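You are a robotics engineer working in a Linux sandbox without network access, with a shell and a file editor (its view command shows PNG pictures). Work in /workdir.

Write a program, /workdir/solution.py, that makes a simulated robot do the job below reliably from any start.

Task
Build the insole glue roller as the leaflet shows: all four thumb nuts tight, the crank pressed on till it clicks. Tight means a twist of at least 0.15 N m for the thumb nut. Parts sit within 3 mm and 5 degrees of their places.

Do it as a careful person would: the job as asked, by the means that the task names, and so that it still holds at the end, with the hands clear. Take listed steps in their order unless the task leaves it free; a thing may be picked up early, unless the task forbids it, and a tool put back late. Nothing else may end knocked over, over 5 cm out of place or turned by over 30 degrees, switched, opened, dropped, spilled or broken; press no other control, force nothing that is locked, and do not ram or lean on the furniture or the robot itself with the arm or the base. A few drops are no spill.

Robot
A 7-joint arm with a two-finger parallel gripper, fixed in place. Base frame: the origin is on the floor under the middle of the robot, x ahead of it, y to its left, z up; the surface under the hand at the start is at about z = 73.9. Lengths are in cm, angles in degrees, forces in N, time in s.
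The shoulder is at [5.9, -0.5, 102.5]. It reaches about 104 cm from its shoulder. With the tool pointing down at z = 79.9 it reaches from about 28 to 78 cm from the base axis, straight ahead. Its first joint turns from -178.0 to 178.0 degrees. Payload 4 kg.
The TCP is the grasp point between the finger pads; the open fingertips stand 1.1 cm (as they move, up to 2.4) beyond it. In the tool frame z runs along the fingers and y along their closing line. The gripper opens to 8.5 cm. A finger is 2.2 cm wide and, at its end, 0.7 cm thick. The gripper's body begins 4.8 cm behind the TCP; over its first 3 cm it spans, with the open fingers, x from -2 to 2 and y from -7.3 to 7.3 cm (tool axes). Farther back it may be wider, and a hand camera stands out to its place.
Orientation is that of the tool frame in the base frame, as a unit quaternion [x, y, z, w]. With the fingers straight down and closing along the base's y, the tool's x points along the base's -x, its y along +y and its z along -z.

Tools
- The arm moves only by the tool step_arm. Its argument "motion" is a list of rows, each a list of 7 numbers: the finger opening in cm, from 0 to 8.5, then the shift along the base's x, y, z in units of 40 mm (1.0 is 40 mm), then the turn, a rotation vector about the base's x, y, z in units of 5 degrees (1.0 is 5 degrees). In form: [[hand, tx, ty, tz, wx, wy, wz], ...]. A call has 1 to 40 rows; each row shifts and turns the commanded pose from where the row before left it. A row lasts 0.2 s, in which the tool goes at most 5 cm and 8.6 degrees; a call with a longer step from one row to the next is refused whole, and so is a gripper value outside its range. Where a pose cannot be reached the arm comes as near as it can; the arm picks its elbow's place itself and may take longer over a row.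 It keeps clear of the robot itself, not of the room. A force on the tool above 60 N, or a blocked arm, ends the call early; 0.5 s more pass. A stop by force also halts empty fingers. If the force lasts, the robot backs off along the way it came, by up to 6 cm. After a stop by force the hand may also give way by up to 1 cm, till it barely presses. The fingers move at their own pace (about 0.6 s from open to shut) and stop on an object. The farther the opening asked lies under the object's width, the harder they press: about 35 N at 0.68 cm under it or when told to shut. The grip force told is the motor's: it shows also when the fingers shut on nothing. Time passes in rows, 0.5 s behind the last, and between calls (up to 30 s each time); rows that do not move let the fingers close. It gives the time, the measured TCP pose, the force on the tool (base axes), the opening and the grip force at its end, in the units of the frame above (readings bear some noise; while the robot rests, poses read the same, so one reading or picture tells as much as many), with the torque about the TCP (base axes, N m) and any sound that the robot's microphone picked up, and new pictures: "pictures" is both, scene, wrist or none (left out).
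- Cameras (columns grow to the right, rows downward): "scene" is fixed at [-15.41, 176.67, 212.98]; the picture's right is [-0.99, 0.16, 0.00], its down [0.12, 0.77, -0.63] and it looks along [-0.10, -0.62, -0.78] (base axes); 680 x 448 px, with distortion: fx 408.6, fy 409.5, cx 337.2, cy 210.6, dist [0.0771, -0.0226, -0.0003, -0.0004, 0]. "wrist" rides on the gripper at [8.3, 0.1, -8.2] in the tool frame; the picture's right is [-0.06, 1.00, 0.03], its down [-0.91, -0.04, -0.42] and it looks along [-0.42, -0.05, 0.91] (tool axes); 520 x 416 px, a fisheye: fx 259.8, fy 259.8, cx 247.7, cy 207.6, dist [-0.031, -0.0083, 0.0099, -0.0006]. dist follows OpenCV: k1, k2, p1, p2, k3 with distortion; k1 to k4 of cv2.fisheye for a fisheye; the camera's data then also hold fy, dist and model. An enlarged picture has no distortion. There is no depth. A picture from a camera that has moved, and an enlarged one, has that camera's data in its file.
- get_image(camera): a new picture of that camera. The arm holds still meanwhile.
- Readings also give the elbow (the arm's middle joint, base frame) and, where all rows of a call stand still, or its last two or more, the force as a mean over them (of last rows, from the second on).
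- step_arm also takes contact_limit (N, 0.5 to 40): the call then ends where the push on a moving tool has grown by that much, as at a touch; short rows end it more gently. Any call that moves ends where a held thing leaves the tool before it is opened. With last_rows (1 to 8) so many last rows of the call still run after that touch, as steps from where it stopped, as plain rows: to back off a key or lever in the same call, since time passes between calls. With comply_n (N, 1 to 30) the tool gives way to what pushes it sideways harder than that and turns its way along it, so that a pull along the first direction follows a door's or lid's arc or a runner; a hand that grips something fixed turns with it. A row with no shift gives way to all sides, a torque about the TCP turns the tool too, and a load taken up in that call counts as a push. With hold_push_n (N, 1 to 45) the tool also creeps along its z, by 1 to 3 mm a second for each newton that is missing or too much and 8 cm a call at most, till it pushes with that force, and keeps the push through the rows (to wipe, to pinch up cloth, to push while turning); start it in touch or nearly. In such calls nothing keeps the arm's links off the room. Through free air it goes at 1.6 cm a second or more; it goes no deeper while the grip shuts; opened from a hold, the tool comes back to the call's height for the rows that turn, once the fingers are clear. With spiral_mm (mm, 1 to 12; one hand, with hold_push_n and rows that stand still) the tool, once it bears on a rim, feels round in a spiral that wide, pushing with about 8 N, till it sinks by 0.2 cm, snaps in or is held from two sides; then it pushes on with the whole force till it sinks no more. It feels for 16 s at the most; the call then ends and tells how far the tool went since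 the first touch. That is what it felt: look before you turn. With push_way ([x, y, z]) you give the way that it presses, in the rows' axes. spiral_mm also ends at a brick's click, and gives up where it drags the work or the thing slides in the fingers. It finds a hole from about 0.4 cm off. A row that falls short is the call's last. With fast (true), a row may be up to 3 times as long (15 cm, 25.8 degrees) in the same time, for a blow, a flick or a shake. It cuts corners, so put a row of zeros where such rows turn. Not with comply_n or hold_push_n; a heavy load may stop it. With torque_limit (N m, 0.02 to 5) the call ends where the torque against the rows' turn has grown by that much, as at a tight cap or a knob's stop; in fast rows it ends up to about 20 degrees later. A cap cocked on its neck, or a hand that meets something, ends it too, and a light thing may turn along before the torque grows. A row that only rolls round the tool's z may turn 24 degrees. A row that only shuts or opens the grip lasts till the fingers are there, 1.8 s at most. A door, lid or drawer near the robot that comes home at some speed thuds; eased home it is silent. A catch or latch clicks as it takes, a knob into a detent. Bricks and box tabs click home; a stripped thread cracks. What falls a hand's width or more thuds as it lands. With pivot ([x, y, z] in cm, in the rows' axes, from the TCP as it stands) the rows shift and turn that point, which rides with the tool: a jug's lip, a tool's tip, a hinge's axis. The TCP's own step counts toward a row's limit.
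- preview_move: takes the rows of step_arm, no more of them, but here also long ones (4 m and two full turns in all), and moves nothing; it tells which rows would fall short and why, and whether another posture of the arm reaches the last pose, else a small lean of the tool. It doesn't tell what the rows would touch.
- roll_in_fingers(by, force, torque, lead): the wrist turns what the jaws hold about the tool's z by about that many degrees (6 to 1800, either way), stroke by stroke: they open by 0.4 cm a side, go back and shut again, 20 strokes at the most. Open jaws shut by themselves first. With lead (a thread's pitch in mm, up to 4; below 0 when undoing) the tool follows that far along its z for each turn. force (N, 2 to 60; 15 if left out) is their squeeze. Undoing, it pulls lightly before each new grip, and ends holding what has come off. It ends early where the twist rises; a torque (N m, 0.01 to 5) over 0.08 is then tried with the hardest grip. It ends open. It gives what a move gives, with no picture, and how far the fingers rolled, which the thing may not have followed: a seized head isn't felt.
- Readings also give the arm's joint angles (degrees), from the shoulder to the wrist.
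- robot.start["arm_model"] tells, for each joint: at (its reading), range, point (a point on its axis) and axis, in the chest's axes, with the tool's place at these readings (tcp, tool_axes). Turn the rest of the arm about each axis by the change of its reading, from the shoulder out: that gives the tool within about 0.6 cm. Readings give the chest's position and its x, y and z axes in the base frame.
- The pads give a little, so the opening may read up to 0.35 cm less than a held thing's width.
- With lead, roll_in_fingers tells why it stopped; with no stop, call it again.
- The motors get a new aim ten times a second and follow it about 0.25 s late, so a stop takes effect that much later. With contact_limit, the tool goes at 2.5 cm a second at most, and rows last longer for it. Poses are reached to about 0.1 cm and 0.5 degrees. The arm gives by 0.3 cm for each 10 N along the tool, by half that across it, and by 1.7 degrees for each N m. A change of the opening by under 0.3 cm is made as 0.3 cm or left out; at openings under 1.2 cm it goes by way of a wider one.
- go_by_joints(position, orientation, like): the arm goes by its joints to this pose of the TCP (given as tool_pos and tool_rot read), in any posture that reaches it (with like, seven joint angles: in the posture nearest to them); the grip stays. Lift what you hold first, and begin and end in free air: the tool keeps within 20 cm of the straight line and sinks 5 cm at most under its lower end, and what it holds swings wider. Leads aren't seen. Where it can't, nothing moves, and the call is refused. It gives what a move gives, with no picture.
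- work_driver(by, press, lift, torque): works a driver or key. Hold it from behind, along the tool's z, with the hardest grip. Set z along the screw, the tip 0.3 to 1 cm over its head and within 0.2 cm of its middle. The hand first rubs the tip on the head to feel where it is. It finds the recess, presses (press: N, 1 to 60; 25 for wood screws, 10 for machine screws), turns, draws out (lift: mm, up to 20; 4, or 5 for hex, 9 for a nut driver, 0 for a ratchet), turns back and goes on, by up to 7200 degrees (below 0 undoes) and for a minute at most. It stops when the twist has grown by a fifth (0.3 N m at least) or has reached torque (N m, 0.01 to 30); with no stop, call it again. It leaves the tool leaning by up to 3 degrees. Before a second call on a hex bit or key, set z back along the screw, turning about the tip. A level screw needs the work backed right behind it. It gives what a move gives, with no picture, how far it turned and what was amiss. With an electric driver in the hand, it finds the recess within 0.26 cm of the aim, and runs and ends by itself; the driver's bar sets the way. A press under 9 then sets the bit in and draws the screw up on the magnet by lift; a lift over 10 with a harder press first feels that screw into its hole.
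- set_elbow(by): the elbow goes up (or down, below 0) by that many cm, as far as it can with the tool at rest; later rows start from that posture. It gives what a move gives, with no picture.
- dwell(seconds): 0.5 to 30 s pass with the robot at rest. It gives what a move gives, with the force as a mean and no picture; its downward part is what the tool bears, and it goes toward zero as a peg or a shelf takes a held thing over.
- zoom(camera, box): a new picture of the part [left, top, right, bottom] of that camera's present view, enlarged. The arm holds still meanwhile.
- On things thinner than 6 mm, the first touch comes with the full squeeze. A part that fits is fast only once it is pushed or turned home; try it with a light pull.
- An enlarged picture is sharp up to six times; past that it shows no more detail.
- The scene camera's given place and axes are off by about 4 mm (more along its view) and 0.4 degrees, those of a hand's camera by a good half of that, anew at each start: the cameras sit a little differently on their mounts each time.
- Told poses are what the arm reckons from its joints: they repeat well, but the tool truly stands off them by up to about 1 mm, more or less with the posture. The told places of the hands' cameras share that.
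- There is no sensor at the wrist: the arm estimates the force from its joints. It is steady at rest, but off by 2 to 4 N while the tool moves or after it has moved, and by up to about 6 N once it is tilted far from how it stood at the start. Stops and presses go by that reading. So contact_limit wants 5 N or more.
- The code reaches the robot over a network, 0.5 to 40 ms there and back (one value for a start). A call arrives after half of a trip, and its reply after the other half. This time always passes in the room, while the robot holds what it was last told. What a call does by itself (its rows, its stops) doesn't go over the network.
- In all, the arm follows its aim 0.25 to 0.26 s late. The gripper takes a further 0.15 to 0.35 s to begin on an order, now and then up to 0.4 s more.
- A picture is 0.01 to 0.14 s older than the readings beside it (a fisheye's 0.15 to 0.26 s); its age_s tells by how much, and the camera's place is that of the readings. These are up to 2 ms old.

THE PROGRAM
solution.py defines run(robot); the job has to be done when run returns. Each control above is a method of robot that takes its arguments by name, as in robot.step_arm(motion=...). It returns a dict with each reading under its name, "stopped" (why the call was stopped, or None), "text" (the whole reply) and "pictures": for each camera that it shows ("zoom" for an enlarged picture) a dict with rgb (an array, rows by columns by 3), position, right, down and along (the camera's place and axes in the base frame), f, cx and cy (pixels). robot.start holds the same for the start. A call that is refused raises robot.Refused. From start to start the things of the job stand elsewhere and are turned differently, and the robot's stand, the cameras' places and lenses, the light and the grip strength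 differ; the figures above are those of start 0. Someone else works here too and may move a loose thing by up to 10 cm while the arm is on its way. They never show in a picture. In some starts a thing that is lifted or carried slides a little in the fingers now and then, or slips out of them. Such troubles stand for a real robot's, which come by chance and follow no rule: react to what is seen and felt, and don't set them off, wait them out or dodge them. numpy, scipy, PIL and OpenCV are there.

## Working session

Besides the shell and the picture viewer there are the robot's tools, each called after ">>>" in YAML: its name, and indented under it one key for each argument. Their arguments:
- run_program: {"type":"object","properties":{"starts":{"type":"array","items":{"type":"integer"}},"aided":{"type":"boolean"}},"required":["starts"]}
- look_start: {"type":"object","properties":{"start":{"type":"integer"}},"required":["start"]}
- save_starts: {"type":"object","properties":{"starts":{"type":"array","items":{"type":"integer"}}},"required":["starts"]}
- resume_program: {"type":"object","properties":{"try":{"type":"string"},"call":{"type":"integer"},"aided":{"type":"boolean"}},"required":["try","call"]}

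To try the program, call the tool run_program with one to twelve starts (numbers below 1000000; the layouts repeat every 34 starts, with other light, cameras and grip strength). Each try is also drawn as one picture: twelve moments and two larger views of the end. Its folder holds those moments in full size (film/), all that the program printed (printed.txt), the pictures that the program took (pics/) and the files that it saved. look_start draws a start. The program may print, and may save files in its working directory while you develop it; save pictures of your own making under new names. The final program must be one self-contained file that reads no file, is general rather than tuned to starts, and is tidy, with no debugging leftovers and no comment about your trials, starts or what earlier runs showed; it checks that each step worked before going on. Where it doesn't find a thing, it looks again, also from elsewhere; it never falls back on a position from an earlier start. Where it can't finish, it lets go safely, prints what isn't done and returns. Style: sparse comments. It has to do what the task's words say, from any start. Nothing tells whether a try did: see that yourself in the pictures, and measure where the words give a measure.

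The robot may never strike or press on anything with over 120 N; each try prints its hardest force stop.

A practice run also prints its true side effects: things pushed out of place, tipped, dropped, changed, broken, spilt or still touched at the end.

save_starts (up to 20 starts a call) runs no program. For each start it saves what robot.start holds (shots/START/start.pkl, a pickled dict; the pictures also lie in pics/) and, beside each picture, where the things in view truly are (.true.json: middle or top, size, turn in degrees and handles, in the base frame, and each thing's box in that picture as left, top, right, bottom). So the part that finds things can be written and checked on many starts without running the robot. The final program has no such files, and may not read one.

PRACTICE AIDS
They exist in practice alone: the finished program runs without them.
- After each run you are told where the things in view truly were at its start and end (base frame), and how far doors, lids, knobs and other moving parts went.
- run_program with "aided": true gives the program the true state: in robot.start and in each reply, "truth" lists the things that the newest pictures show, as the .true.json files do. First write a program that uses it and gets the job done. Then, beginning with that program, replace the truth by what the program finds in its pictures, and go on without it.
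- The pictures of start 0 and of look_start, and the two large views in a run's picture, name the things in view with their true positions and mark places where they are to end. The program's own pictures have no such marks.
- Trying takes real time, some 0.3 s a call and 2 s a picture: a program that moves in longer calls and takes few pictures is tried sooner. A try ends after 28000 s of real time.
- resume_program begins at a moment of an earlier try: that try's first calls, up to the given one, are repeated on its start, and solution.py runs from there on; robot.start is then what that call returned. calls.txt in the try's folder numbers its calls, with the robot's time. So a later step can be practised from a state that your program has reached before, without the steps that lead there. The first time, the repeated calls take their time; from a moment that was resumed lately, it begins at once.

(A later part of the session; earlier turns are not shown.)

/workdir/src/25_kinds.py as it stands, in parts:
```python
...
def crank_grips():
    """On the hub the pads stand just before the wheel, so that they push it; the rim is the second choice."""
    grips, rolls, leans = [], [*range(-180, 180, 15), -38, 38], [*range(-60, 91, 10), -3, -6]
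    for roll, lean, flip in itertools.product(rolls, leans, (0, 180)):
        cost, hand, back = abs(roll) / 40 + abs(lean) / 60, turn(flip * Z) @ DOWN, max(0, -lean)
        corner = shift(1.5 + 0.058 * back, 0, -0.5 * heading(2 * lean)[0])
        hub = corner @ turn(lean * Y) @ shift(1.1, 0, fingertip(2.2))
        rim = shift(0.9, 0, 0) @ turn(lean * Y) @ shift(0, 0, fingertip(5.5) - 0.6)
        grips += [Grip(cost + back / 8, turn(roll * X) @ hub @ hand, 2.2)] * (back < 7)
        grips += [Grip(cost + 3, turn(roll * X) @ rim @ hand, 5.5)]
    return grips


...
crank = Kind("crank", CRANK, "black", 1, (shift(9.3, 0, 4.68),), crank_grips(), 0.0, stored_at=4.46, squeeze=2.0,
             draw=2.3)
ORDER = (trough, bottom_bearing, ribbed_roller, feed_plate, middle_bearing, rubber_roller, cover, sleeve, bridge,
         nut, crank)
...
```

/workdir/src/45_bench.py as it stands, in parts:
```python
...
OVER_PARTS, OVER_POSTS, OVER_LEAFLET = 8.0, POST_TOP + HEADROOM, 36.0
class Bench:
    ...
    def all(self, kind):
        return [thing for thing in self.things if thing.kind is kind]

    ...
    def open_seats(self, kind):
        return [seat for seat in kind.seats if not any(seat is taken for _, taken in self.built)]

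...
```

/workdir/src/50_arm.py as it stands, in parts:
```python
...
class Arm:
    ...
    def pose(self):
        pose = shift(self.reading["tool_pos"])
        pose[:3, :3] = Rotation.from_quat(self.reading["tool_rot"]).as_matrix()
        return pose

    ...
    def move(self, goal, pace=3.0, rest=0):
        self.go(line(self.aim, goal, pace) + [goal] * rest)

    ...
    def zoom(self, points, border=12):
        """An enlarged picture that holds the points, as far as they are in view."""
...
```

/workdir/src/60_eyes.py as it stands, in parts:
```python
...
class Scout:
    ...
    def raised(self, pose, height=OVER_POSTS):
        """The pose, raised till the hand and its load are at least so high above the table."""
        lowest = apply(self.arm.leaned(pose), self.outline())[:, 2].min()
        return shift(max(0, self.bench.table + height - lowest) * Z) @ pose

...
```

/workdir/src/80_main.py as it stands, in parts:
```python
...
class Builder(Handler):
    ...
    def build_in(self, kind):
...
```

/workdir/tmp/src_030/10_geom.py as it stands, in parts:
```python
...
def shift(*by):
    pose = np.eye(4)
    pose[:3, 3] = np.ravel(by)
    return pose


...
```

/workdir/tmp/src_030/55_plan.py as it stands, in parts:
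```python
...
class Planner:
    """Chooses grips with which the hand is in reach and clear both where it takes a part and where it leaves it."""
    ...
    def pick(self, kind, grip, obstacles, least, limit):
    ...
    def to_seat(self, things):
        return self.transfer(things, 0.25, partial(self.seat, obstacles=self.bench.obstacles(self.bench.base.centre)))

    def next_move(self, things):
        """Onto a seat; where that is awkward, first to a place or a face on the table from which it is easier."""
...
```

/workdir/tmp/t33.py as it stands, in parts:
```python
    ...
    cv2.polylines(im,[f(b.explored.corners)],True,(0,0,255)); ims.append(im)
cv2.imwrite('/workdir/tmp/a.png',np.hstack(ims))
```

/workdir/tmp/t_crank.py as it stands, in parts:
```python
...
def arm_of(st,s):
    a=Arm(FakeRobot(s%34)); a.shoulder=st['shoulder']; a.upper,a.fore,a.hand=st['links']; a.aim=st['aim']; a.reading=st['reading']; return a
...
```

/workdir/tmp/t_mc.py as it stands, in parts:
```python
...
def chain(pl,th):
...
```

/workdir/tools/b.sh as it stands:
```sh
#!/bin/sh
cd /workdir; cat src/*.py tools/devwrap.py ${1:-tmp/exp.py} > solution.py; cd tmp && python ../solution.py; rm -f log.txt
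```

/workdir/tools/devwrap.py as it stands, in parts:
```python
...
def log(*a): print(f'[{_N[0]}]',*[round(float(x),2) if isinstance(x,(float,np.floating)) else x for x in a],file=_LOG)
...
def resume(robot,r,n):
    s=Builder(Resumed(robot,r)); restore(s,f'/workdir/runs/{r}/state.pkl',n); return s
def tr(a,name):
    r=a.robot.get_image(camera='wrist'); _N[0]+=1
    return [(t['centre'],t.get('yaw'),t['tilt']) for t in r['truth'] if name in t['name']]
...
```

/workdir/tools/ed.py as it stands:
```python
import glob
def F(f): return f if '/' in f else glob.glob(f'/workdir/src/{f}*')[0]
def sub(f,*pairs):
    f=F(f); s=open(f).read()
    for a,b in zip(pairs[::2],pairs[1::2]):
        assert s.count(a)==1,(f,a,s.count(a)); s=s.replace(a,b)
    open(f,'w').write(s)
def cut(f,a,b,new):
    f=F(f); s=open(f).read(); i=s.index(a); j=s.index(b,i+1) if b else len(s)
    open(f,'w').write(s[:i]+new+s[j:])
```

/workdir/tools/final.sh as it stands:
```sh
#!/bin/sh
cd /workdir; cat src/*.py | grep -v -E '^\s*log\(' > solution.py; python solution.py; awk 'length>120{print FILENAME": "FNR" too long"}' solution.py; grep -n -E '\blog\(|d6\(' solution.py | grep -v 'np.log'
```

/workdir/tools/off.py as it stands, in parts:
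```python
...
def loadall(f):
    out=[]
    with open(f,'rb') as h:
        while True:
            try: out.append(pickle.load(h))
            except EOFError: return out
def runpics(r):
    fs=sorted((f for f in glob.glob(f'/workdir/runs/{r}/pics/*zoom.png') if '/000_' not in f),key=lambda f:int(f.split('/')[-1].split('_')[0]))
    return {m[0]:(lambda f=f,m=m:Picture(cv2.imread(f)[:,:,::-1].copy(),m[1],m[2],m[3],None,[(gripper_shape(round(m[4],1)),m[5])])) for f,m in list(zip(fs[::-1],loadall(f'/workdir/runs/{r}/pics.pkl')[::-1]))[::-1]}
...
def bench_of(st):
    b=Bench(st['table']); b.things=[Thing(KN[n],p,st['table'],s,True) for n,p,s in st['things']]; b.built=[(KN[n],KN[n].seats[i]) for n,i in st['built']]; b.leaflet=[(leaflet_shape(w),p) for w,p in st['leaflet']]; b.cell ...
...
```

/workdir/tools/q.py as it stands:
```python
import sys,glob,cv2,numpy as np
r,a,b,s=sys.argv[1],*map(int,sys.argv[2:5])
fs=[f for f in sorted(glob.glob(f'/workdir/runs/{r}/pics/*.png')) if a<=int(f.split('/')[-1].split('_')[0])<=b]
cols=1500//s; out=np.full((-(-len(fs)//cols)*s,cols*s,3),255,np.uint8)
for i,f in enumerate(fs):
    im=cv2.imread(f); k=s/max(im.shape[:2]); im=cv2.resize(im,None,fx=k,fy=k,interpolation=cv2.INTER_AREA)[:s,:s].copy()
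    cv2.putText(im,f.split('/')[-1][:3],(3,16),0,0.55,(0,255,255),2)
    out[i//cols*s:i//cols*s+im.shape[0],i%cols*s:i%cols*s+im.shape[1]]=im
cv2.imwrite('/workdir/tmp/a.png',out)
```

```bash
cd /workdir; cat runs/034_start5019/log.txt; grep roll_in runs/034_start5019/trace.txt | cut -c1-400; sed -n '/def round_nut/,/def press_on/p' src/80_main.py
```

```text
[508]   seen [ 0.01 -0.01  0.61 -0.  ] [0.52 0.98]
[510]   rolled 450.0 4 None 3.57
[511]   seen [ 0.01 -0.02  0.49 -0.  ] [1.03 0.98]
[511]   astray 0.07 lean 6.36 spare 0.79 16.6 z 91.99
[513]   rolled 450.0 4 None 3.51
[514]   seen [ 0.01 -0.    0.27 -0.  ] [1.03 0.98]
[514]   astray 0.02 lean 6.22 spare 0.77 17.0 z 91.93
[516]   rolled 369.0 5 the twist at the wrist rose to the torque asked for 3.51
[517]   seen [0.01 0.   0.27 0.  ] [1.04 0.99]
[517]   astray 0.05 lean 6.07 spare 0.82 17.1 z 91.57
[520] SNAP 1802.0
[520] crank direct cost 0.71 1.18 1.4 w 2.2 tilt 24.81 24.81 drop 0
[530]   inhand [-0.22 -0.06  0.04] [ 0.79  0.56 -0.08] [0.76 0.7 ] 2.23 31.2
[533]   inhand [-0.12 -0.07 -0.07] [ 0.69  0.5  -0.09] [0.88 0.81] 2.23 31.2
[536]   in [-0.01 -0.06 -0.07 -0.29 -0.01 -0.16] [ 0.   1.2 -3.7]
[536]   push 0.73 0.01 -19.79 
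[537]   push -0.25 0.1 -19.73 
[538]   push -2.44 0.18 -19.67 
[539]   push -1.08 0.17 -19.5 snap
[545]   seen [-0.07  0.04 -0.    0.04] [0.96 0.91]
[545] DONE
[547] [([49.8, 52.8, 82.5], -38.0, 0)] [49.8  52.86 82.63]
510 roll_in_fingers 0 {'by': 450, 'force': 15, 'torque': 0.3, 'lead': 1.25} 1713.3 [58.35, 51.29, 91.99] [-0.9, 1.6, -3.7] [-0.21, -0.21, 0.06] 3.57 0.1 [44.0, 66.8, -1.2, 16.6, 0.8, 90.3, -63.2] mean force: [0.31, 2.35, -1.66] | fingers rolled: 450.0 | strokes: 4
513 roll_in_fingers 0 {'by': 450, 'force': 15, 'torque': 0.3, 'lead': 1.25} 1748.2 [58.35, 51.22, 91.93] [0.5, 3.1, -0.9] [-0.5, 0.17, 0.07] 3.51 0.2 [45.5, 66.5, 8.4, 17.0, -7.5, 90.4, -152.1] mean force: [0.63, 3.2, -1.26] | fingers rolled: 450.0 | strokes: 4
516 roll_in_fingers 0 {'by': 450, 'force': 15, 'torque': 0.3, 'lead': 1.25} 1797.8 [58.35, 51.19, 91.57] [-0.6, 1.5, 0.6] [-0.31, 0.05, 0.06] 3.51 0.0 [43.8, 66.9, -3.7, 17.1, 3.5, 89.9, -1.7] mean force: [-0.52, 1.47, 0.64] | fingers rolled: 369.0 | strokes: 5 | stopped: the twist at the wrist rose to the torque asked for
    def round_nut(self, seat, off=NUT_FREE):
        """The hand's pose for a nut that stands so far above its seat."""
        middle = apply(self.bench.base.pose @ seat, (np.clip(off, 0.3, NUT_FREE) + 0.9 + NUT_IN_HAND) * Z)
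        return self.arm.leaned(hand_pose(middle, lean_and_yaw(self.arm.aim)[1]), NUT_IN_HAND, 0.9)

    def reach_for_nut(self, seat):
        self.arm.grip = 3.4
        self.travel(self.round_nut(seat))
        off = self.off_seat(nut, seat)
        if off is None or self.arm.lower(self.round_nut(seat, off)):
            raise Trouble("a thumb nut cannot be taken on its post")

    def tighten(self, seat):
        """Runs a nut down tight. A stretched arm drifts as it rolls and can shove the base, so it is set back often."""
        arm, torque = self.arm, 2 * TIGHT
        self.reach_for_nut(seat)
        for _ in range(16):
            stretched = arm.spare(arm.aim) < 1.5
            tight, off = arm.roll(450 if stretched else 1800, torque), self.off_seat(nut, seat)
            astray = norm(apply(inv(self.bench.base.pose @ seat) @ arm.pose, NUT_IN_HAND * Z)[:2])
            log('  astray', astray, 'lean', angle(arm.pose[:3, 2], -Z), 'spare', arm.spare(arm.pose), arm.reading['joint angles'][3], 'z', arm.pose[2, 3])
            if off is None or astray > 0.4:
                arm.set_grip(3.4)
                self.let_go(0.2)
                self.follow_base()
                self.reach_for_nut(seat)
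            elif tight and off < 0.35:
                return self.let_go(0.2)
            elif tight:
                arm.roll(-270, torque)
            else:
                torque = max(0.85 * torque, 1.3 * TIGHT) if off < 0.05 else torque
                if stretched:
                    arm.move(self.round_nut(seat, off), 0.3)
        raise Trouble("a thumb nut does not get tight")

    def press_on(self, stop):
```

```bash
cd /workdir; PYTHONPATH=tools python - <<'E'
from ed import *
sub('80','tight and off < 0.35','tight and off < 0.4')
E
cat > tmp/t_margin.py <<'E'
exec(open('/workdir/tmp/t_crank.py').read().split("def report")[0])
exec('def chain'+open('/workdir/tmp/t_mc.py').read().split('def chain')[1].split('RUNS=')[0])
for f in sys.argv[1:]:
    s=int(f.split('start')[1].split('/')[0]); st=loadall(f)[0]; b=bench_of(st); a=arm_of(st,s); a.fore-=0.3; pl=Planner(a,b); out=[]; t0=time.time()
    b.leaflet=[(sh,shift(-0.8*np.cross(Z,L[:3,0]))@L) for sh,L in b.leaflet]
    for kind in ORDER:
        while b.open_seats(kind):
            ths=b.all(kind)
            if not ths: out.append(kind.name+' unseen'); b.built.append((kind,b.open_seats(kind)[0])); continue
            for i in range(6):
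                p=pl.next_move(ths)
                if not p: out.append(f'{kind.name} '+' '.join(chain(pl,ths[0]))); p=pl.to_seat(ths); break
                if any(p.place.target is x for x in kind.seats): break
                p.pick.target.pose=p.place.target; pl.failed.append(p.place.tool); p=None
            if i or not p: out.append(f"{kind.name}: {i} relays{'' if p else ' FAIL'}")
            b.things.remove(p.pick.target if p else ths[0]); b.built.append((kind,p.place.target if p else b.open_seats(kind)[0]))
    z=p.grip.pose[:3,2] if p else Z
    print(s%34,f"crank w{p and p.grip.width} roll{np.degrees(np.arctan2(z[1],-z[2])):.0f} lean{np.degrees(np.arcsin(-z[0])):.0f}",out,round(time.time()-t0),flush=True)
E
set -- $(cat tmp/lay.txt); (OMP_NUM_THREADS=1 python tmp/t_margin.py ${@:1:17} > tmp/m1.txt 2>&1 &) ; OMP_NUM_THREADS=1 python tmp/t_margin.py ${@:18} > tmp/m2.txt 2>&1; sleep 15; cat tmp/m1.txt tmp/m2.txt
```

```text
0 crank w2.2 roll0 lean20 [] 18
1 crank w2.2 roll15 lean20 [] 40
2 crank w2.2 roll0 lean10 [] 21
3 crank w2.2 roll0 lean10 [] 12
4 crank w2.2 roll38 lean-0 [] 24
5 crank w2.2 roll0 lean10 [] 33
6 crank w2.2 roll0 lean10 [] 29
7 crank w2.2 roll0 lean10 [] 14
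8 crank w2.2 roll0 lean10 ['middle bearing: 1 relays'] 38
9 crank w2.2 roll0 lean10 ['glue trough: 1 relays'] 20
10 crank w2.2 roll0 lean10 ['buffer sleeve: 1 relays'] 15
11 crank w2.2 roll0 lean10 [] 27
12 crank w2.2 roll0 lean10 [] 14
13 crank w2.2 roll0 lean10 [] 14
14 crank w2.2 roll0 lean10 [] 14
15 crank w2.2 roll0 lean10 [] 13
16 crank w2.2 roll0 lean10 [] 11
17 crank w2.2 roll0 lean10 ['buffer sleeve: 1 relays'] 20
18 crank w2.2 roll0 lean10 [] 13
19 crank w2.2 roll38 lean-6 [] 11
20 crank w2.2 roll0 lean10 ['buffer sleeve: 1 relays'] 23
21 crank w2.2 roll15 lean20 ['bottom bearing: 1 relays'] 40
22 crank w2.2 roll38 lean-0 [] 15
23 crank w2.2 roll0 lean10 ['bottom bearing: 1 relays'] 36
24 crank w2.2 roll0 lean10 [] 14
25 crank w2.2 roll0 lean10 [] 57
26 crank w2.2 roll-38 lean-6 [] 22
27 crank w2.2 roll38 lean-0 [] 19
28 crank w2.2 roll0 lean10 [] 14
29 crank w2.2 roll0 lean10 [] 16
30 crank w2.2 roll38 lean-3 [] 17
31 crank w2.2 roll0 lean10 [] 22
32 crank w2.2 roll38 lean-0 ['bottom bearing: 1 relays'] 19
33 crank w2.2 roll15 lean20 [] 15
```

```bash
cd /workdir; PYTHONPATH=tools python - <<'E'
from ed import *
sub('25','cost + back / 8','cost + back / 2.5')
E
python tmp/t_margin.py runs/024_start767/state.pkl runs/023_start400/state.pkl runs/031_start30/state.pkl; grep -h "crank direct\|crank RELAY" runs/024_start767/log.txt runs/023_start400/log.txt
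cat > tmp/exp.py <<'E'
def run(robot):
    crank.grips=[g for g in crank.grips if g.width==2.2 and abs(np.degrees(np.arcsin(-g.pose[0,2]))+6)<.5]
    s=resume(robot,'031_start30',514); s.build_in(crank); log('DONE',tr(s.arm,'base'))
    s.arm.move(s.raised(s.arm.aim, OVER_POSTS + 10))
E
sh tools/b.sh
```

```text
19 crank w2.2 roll-38 lean-0 ['crank: 1 relays'] 13
26 crank w2.2 roll-38 lean-6 [] 23
30 crank w2.2 roll38 lean-3 [] 17
[649] crank RELAY cost 0.0 0.25 0.58 w 2.2 tilt 0.0 15.0 drop 0
[667] crank direct cost 1.12 1.34 1.92 w 2.2 tilt 30.0 45.0 drop 0
[394] crank RELAY cost 0.0 0.17 0.56 w 2.2 tilt 0.0 15.0 drop 0
[411] crank direct cost 1.08 1.97 1.66 w 2.2 tilt 48.36 35.53 drop 0
```

>>> resume_program:
  try: "031_start30"
  call: 514
  aided: true

```text
start 30: the program ran to its end; ended at 1205 s after 26 calls; force stops 0; side effects: none; picture: runs/035_start30/film.png
truly, at the start (base frame, cm): glue roller base middle [44.9, -46.9, 81.9], turned -68.0 degrees; glue trough middle [36.7, -23.2, 75.1], turned -151.0 degrees; bottom bearing middle [-3.7, -61.8, 75.6], turned 104.0 degrees; bottom bearing middle [33.5, -55.8, 75.6], turned 15.0 degrees; ribbed roller middle [59.3, -23.6, 77.0], turned 132.0 degrees; feed plate middle [27.2, -32.9, 77.1], turned -5.0 degrees; middle bearing middle [28.1, -58.3, 76.3], turned -33.0 degrees; middle bearing middle [6.0, -56.1, 76.3], turned 48.0 degrees; rubber roller middle [65.3, -28.8, 77.0], turned -48.0 degrees; bearing cover middle [13.4, -74.9, 74.8], turned 159.0 degrees; bearing cover middle [8.5, -46.2, 74.8], turned -59.0 degrees; buffer sleeve middle [17.6, -48.2, 75.0], turned -65.0 degrees; buffer sleeve middle [19.7, -70.7, 75.0], turned -67.0 degrees; buffer sleeve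 middle [6.3, -40.5, 75.0], turned -159.0 degrees; buffer sleeve middle [17.0, -42.5, 75.0], turned -112.0 degrees; top bridge middle [50.6, -13.5, 74.5], turned 165.0 degrees
truly, at the end (base frame, cm): glue roller base middle [44.9, -46.9, 81.9], turned -68.0 degrees; glue trough middle [46.3, -46.5, 76.7], turned 112.0 degrees; bottom bearing middle [43.3, -39.2, 77.2], turned -67.0 degrees; bottom bearing middle [49.2, -53.6, 77.2], turned -68.0 degrees; ribbed roller middle [46.6, -47.3, 78.8], turned -158.0 degrees; feed plate middle [41.5, -48.3, 78.7], turned -68.0 degrees; middle bearing middle [49.2, -53.6, 81.1], turned 112.0 degrees; middle bearing middle [43.3, -39.1, 81.1], turned 112.0 degrees; rubber roller middle [46.2, -46.3, 83.2], turned -158.0 degrees; bearing cover middle [49.2, -53.6, 84.1], turned 112.0 degrees; bearing cover middle [43.2, -39.1, 84.1], turned -68.0 degrees; buffer sleeve middle [40.8, -40.2, 85.9], turned -30.0 degrees; buffer sleeve middle [51.7, -52.6, 85.9], turned -44.0 degrees; buffer sleeve middle [46.7, -54.6, 85.9], turned -122.0 degrees; buffer sleeve middle [45.8, -38.1, 85.9], turned -76.0 degrees; top bridge middle [46.2, -46.4, 87.4], turned 112.0 degrees
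```

```bash
cd /workdir; cat runs/035_start30/log.txt; python - <<'E'
import glob,cv2,numpy as np
rs=['035_start30']+[f'030_start{s}' for s in range(5012,5024) if s!=5019]; s=375
out=np.full((3*s,4*s,3),255,np.uint8)
for i,r in enumerate(rs):
    f=max(glob.glob(f'runs/{r}/pics/*zoom.png'),key=lambda f:int(f.split('/')[-1].split('_')[0]))
    im=cv2.imread(f); k=s/max(im.shape[:2]); im=cv2.resize(im,None,fx=k,fy=k,interpolation=cv2.INTER_AREA)[:s,:s].copy()
    cv2.putText(im,r,(3,16),0,0.55,(0,255,255),2); out[i//4*s:i//4*s+im.shape[0],i%4*s:i%4*s+im.shape[1]]=im
cv2.imwrite('tmp/a.png',out)
E
```

```text
[514] SNAP 1146.5
[514] crank direct cost 3.45 1.41 2.37 w 2.2 tilt 38.4 38.4 drop 0
[524]   inhand [-0.13  0.04  0.08] [-0.63  0.7   0.09] [0.78 0.71] 2.16 34.1
[527]   inhand [-0.19  0.03  0.08] [-0.71  0.56  0.07] [0.77 0.71] 2.16 34.3
[530]   in [ 0.1  -0.07 -0.12 -0.09  0.13  0.02] [ 3.6  0.4 -1.3]
[530]   push -0.99 0.09 -72.41 
[531]   push -3.25 0.14 -72.31 
[532]   push -4.83 0.2 -72.23 snap
[538]   seen [-0.13 -0.01 -0.01 -0.06] [0.9  0.85]
[539] DONE [([44.9, -46.9, 81.9], -68.0, 0)]
```

View /workdir/tmp/a.png

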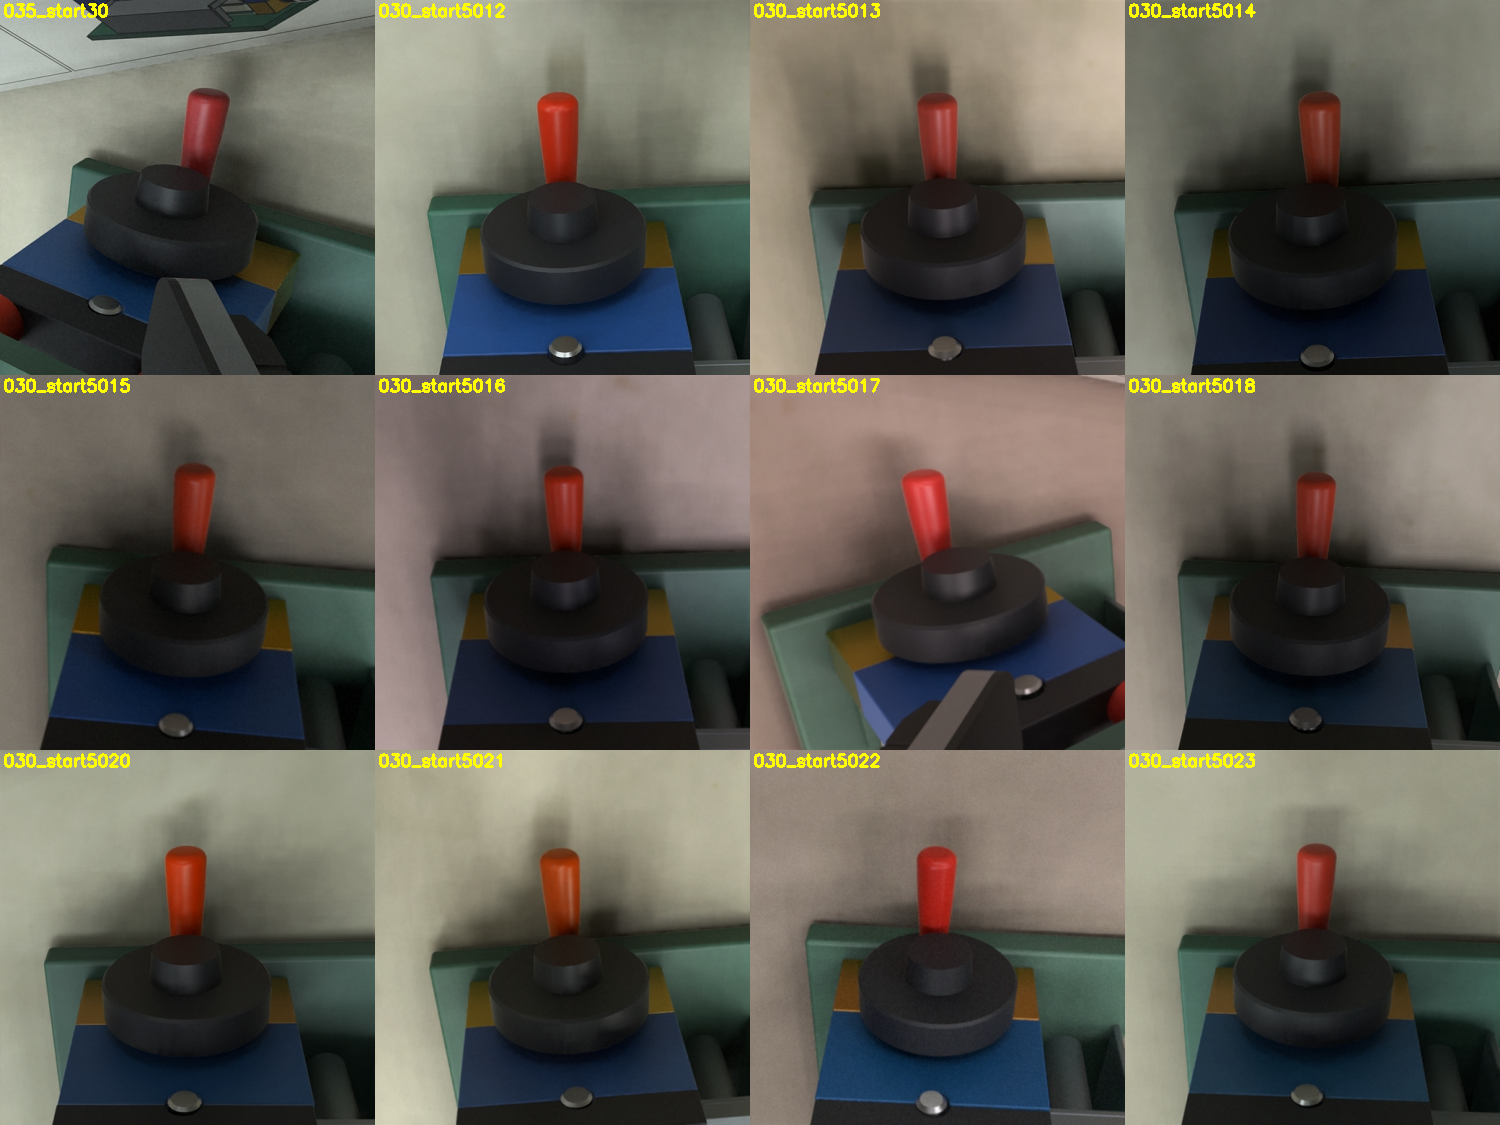

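```bash
cd /workdir; : > tmp/exp.py; sh tools/final.sh; cp solution.py tmp/final_c.py; diff tmp/final_b.py solution.py; python -m pyflakes solution.py 2>&1 | head; ls runs | grep -E "start(502[4-9]|503[0-3]|5051|5053)$"
```

```text
355,358c355,359
<     grips = []
<     for roll, lean, flip in itertools.product(range(-180, 180, 15), range(-60, 91, 10), (0, 180)):
<         cost, hand = abs(roll) / 40 + abs(lean) / 60, turn(flip * Z) @ DOWN
<         hub = shift(1.5, 0, -0.5 * heading(2 * lean)[0]) @ turn(lean * Y) @ shift(1.1, 0, fingertip(2.2))
---
>     grips, rolls, leans = [], [*range(-180, 180, 15), -38, 38], [*range(-60, 91, 10), -3, -6]
>     for roll, lean, flip in itertools.product(rolls, leans, (0, 180)):
>         cost, hand, back = abs(roll) / 40 + abs(lean) / 60, turn(flip * Z) @ DOWN, max(0, -lean)
>         corner = shift(1.5 + 0.058 * back, 0, -0.5 * heading(2 * lean)[0])
>         hub = corner @ turn(lean * Y) @ shift(1.1, 0, fingertip(2.2))
360c361
<         grips += [Grip(cost, turn(roll * X) @ hub @ hand, 2.2)] * (lean >= 0)
---
>         grips += [Grip(cost + back / 2.5, turn(roll * X) @ hub @ hand, 2.2)] * (back < 7)
988a990,994
>     def machine(self):
>         """The base and what is built onto it as one shape."""
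>         return Shape(BASE.solids + [(low + seat[:3, 3], high + seat[:3, 3], axis)
>                                     for kind, seat in self.built for low, high, axis in kind.shape.solids], step=0.35)
> 
1182c1188,1192
<     def leaned(self, pose, pivot=0.0):
---
>     def spare(self, pose):
>         """How much farther the wrist could go till the elbow is straight."""
>         return self.upper + self.fore - norm(self.wrist(pose) - self.shoulder)
> 
>     def leaned(self, pose, pivot=0.0, spare=0.5):
1185,1186c1195
<             out = self.wrist(pose) - self.shoulder
<             if norm(out) < self.upper + self.fore - 0.5:
---
>             if self.spare(pose) > spare:
1187a1197
>             out = self.wrist(pose) - self.shoulder
1591a1602,1613
>     def overlook(self, pose):
>         azimuth, distance = self.polar(pose[:3, 3])
>         self.station(azimuth, min(distance + 6, 70), 44, 24)
>         return self.arm.look()
> 
>     def views_round(self, pose):
>         pictures = []
>         for side in self.arm.azimuth(pose[:3, 3]) + np.array([135, 45, -45, -135]):
>             self.travel(hand_pose(apply(pose, 24 * Z) + 2 * heading(side), side))
>             pictures.append(self.arm.zoom(apply(pose, BASE.hull)))
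>         return pictures
> 
1595,1597c1617
<         azimuth, distance = self.polar(pose[:3, 3])
<         self.station(azimuth, min(distance + 6, 70), 44, 24)
<         wide, close = arm.look(), arm.zoom(apply(pose, BASE.hull), 20)
---
>         wide, close = self.overlook(pose), arm.zoom(apply(pose, BASE.hull), 20)
1602c1622
<         score, *sheet = find_leaflet(wide, pose[:3, 3], azimuth)
---
>         score, *sheet = find_leaflet(wide, pose[:3, 3], arm.azimuth(pose[:3, 3]))
1604,1607c1624
<         pictures = []
<         for side in azimuth + np.array([135, 45, -45, -135]):
<             self.travel(hand_pose(apply(pose, 24 * Z) + 2 * heading(side), side))
<             pictures.append(arm.zoom(apply(pose, BASE.hull)))
---
>         pictures = self.views_round(pose)
1623a1641,1653
>     def follow_base(self):
>         """The base stands loose. Measures it anew, and takes the new pose if that fits clearly better."""
>         thing, shape = self.bench.base, self.bench.machine()
>         coarse = self.overlook(thing.pose).search(shape, thing.pose, lattice(0.5, 10 * X, 10 * Y),
>                                                   np.outer(np.arange(-30, 31, 3), Z), 0.6)[1]
>         pictures = self.views_round(coarse)
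>         poses = [thing.pose] + [fit(pictures, shape, start, reaches=(0.6, 0.4, 0.25, 0.15, 0.1, 0.08))
>                                 for start in (thing.pose, coarse)]
>         scores = [np.mean([picture.support(shape, pose) for picture in pictures]) + 0.04 * (pose is thing.pose)
>                   for pose in poses]
>         if max(scores) > SURE:
>             thing.pose = poses[np.argmax(scores)]
> 
1842a1873,1875
> NUT_IN_HAND = fingertip(2.4) - 0.45
> 
> 
1912,1918c1945,1952
<     def tighten(self, seat):
<         """Takes a nut that sits on its post along the post's axis and runs it down tight."""
<         arm, reach = self.arm, fingertip(2.4) - 0.45
<         middle = apply(self.bench.base.pose @ seat, (NUT_FREE + 0.9 + reach) * Z)
<         tool = arm.leaned(hand_pose(middle, lean_and_yaw(arm.aim)[1]), reach)
<         arm.grip = 3.4
<         self.travel(tool)
---
>     def round_nut(self, seat, off=NUT_FREE):
>         """The hand's pose for a nut that stands so far above its seat."""
>         middle = apply(self.bench.base.pose @ seat, (np.clip(off, 0.3, NUT_FREE) + 0.9 + NUT_IN_HAND) * Z)
>         return self.arm.leaned(hand_pose(middle, lean_and_yaw(self.arm.aim)[1]), NUT_IN_HAND, 0.9)
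> 
>     def reach_for_nut(self, seat):
>         self.arm.grip = 3.4
>         self.travel(self.round_nut(seat))
1920c1954
<         if off is None or arm.lower(shift(min(0, off - NUT_FREE) * Z) @ tool):
---
>         if off is None or self.arm.lower(self.round_nut(seat, off)):
1922,1927c1956,1970
<         torque = 2 * TIGHT
<         for _ in range(9):
<             tight, off = arm.roll(1800, torque), self.off_seat(nut, seat)
<             if off is None:
<                 raise Trouble("the thumb nut is not on its post")
<             if tight and off < 0.3:
---
> 
>     def tighten(self, seat):
>         """Runs a nut down tight. A stretched arm drifts as it rolls and can shove the base, so it is set back often."""
>         arm, torque = self.arm, 2 * TIGHT
>         self.reach_for_nut(seat)
>         for _ in range(16):
>             stretched = arm.spare(arm.aim) < 1.5
>             tight, off = arm.roll(450 if stretched else 1800, torque), self.off_seat(nut, seat)
>             astray = norm(apply(inv(self.bench.base.pose @ seat) @ arm.pose, NUT_IN_HAND * Z)[:2])
>             if off is None or astray > 0.4:
>                 arm.set_grip(3.4)
>                 self.let_go(0.2)
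>                 self.follow_base()
>                 self.reach_for_nut(seat)
>             elif tight and off < 0.4:
1929c1972
<             if tight:
---
>             elif tight:
1931,1932c1974,1977
<             elif off < 0.05:
<                 torque = max(0.85 * torque, 1.3 * TIGHT)
---
>             else:
>                 torque = max(0.85 * torque, 1.3 * TIGHT) if off < 0.05 else torque
>                 if stretched:
>                     arm.move(self.round_nut(seat, off), 0.3)
2010a2056
>                 at_base = norm((self.arm.aim - self.bench.base.pose)[:2, 3]) < 16
2011a2058,2060
>                 if at_base:
>                     with suppress(Trouble):
>                         self.follow_base()
python3.13: No module named pyflakes
```

>>> run_program:
  starts: [5024,5025,5026,5027,5028,5029,5030,5031,5032,5033,5051,5053]

```text
start 5024: the simulator could not run this start; take another

start 5025: the simulator could not run this start; take another

start 5026: the simulator could not run this start; take another

start 5027: the simulator could not run this start; take another

start 5028: the simulator could not run this start; take another

start 5029: the simulator could not run this start; take another

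start 5030: the simulator could not run this start; take another

start 5031: the simulator could not run this start; take another

start 5032: the simulator could not run this start; take another

start 5033: the simulator could not run this start; take another

start 5051: the simulator could not run this start; take another

start 5053: the simulator could not run this start; take another
```

```bash
cd /workdir; df -h /workdir /tmp; free -m; du -sh runs; ls -d runs/03[5-9]*; for d in runs/036*; do echo $d $(ls $d | tr '\n' ' ') $(ls $d/pics 2>/dev/null | wc -l); done; cmp solution.py tmp/final_c.py && echo intact; ps -eo pid,etime,rss,cmd --sort=-rss | head
```

```text
Filesystem      Size  Used Avail Use% Mounted on
/dev/vda        252G   13G   69G  16% /
/dev/vda        252G   13G   69G  16% /
               total        used        free      shared  buff/cache   available
Mem:            3984         438        3412          13         429        3546
Swap:              0           0           0
11G	runs
runs/035_start30
runs/036_start5024
runs/036_start5025
runs/036_start5026
runs/036_start5027
runs/036_start5028
runs/036_start5029
runs/036_start5030
runs/036_start5031
runs/036_start5032
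runs/036_start5033
runs/036_start5051
runs/036_start5053
runs/036_start5024 pics printed.txt solution.py 218
runs/036_start5025 pics printed.txt solution.py 222
runs/036_start5026 pics printed.txt solution.py 300
runs/036_start5027 pics printed.txt solution.py 236
runs/036_start5028 pics printed.txt solution.py 220
runs/036_start5029 pics printed.txt solution.py 218
runs/036_start5030 pics printed.txt solution.py 242
runs/036_start5031 pics printed.txt solution.py 238
runs/036_start5032 pics printed.txt solution.py 410
runs/036_start5033 pics printed.txt solution.py 312
runs/036_start5051 pics printed.txt solution.py 230
runs/036_start5053 pics printed.txt solution.py 268
intact
  PID     ELAPSED   RSS CMD
    1  1-03:12:01 14344 /process_api --firecracker-init --addr 0.0.0.0:2024 --max-ws-buffer-size 32768 --block-local-connections --log-vsock-port 5002 --control-vsock-port 5001 --listen-vsock-port 2024 --tcp-readiness-only --auth-required
  450  1-03:11:57  5340 bash /dev/fd/3
14261       00:00  3932 ps -eo pid,etime,rss,cmd --sort=-rss
14180       00:00  3568 bash /dev/fd/3
14181       00:00  3400 bash /dev/fd/3
14262       00:00  3248 head
    2  1-03:12:01     0 [kthreadd]
```

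View /workdir/tmp/a.png

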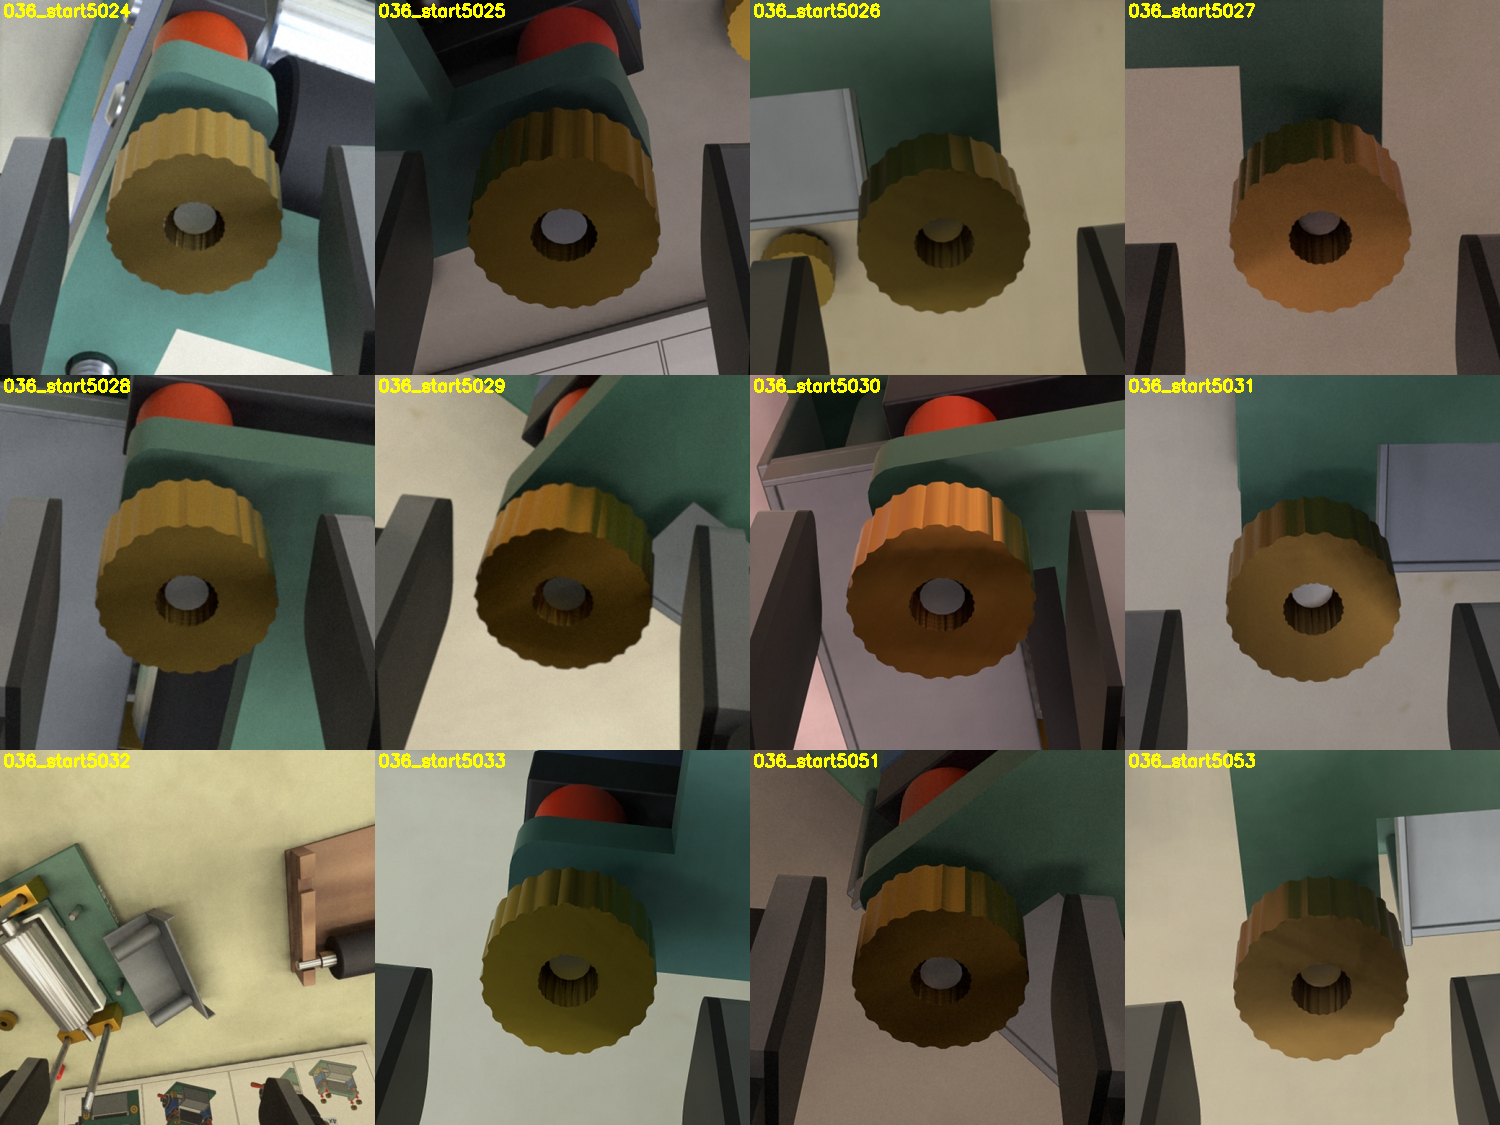

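```bash
cd /workdir; ls runs/036_start5032/pics | grep zoom.png | sort -n | cut -d_ -f1 | tr '\n' ' '; python tools/q.py 036_start5032 135 300 187
```

```text
003 005 006 009 011 014 016 027 028 029 031 032 033 034 036 037 038 040 041 045 046 047 050 052 058 061 071 074 076 082 085 095 097 099 105 108 117 120 122 128 130 139 142 144 149 152 155 166 169 171 173 175 178 179 181 182 184 185 187 188 191 193 198 200 209 212 214 216 218 220 221 224 225 227 228 230 231 233 234 237 239 252 253 255 256 258 259 261 262 265 266 271 273 281 282 284 285 288 289 292 293 298 300 311 312 315 316 318 319 321 322 325 326 330 332 340 343 345 348 350 352 353 355 356 358 359 362 363 367 369 377 380 382 384 387 389 390 392 393 395 396 399 400 404 406 414 417 419 421 423 426 427 429 430 432 433 436 437 439 441 450 453 455 457 459 461 462 464 465 467 468 472 473 476 478 487 490 492 494 496 498 499 501 502 504 505 508 509 512 514 522 525 527 529 531 533 534 536 537 539 540 543 544 
```

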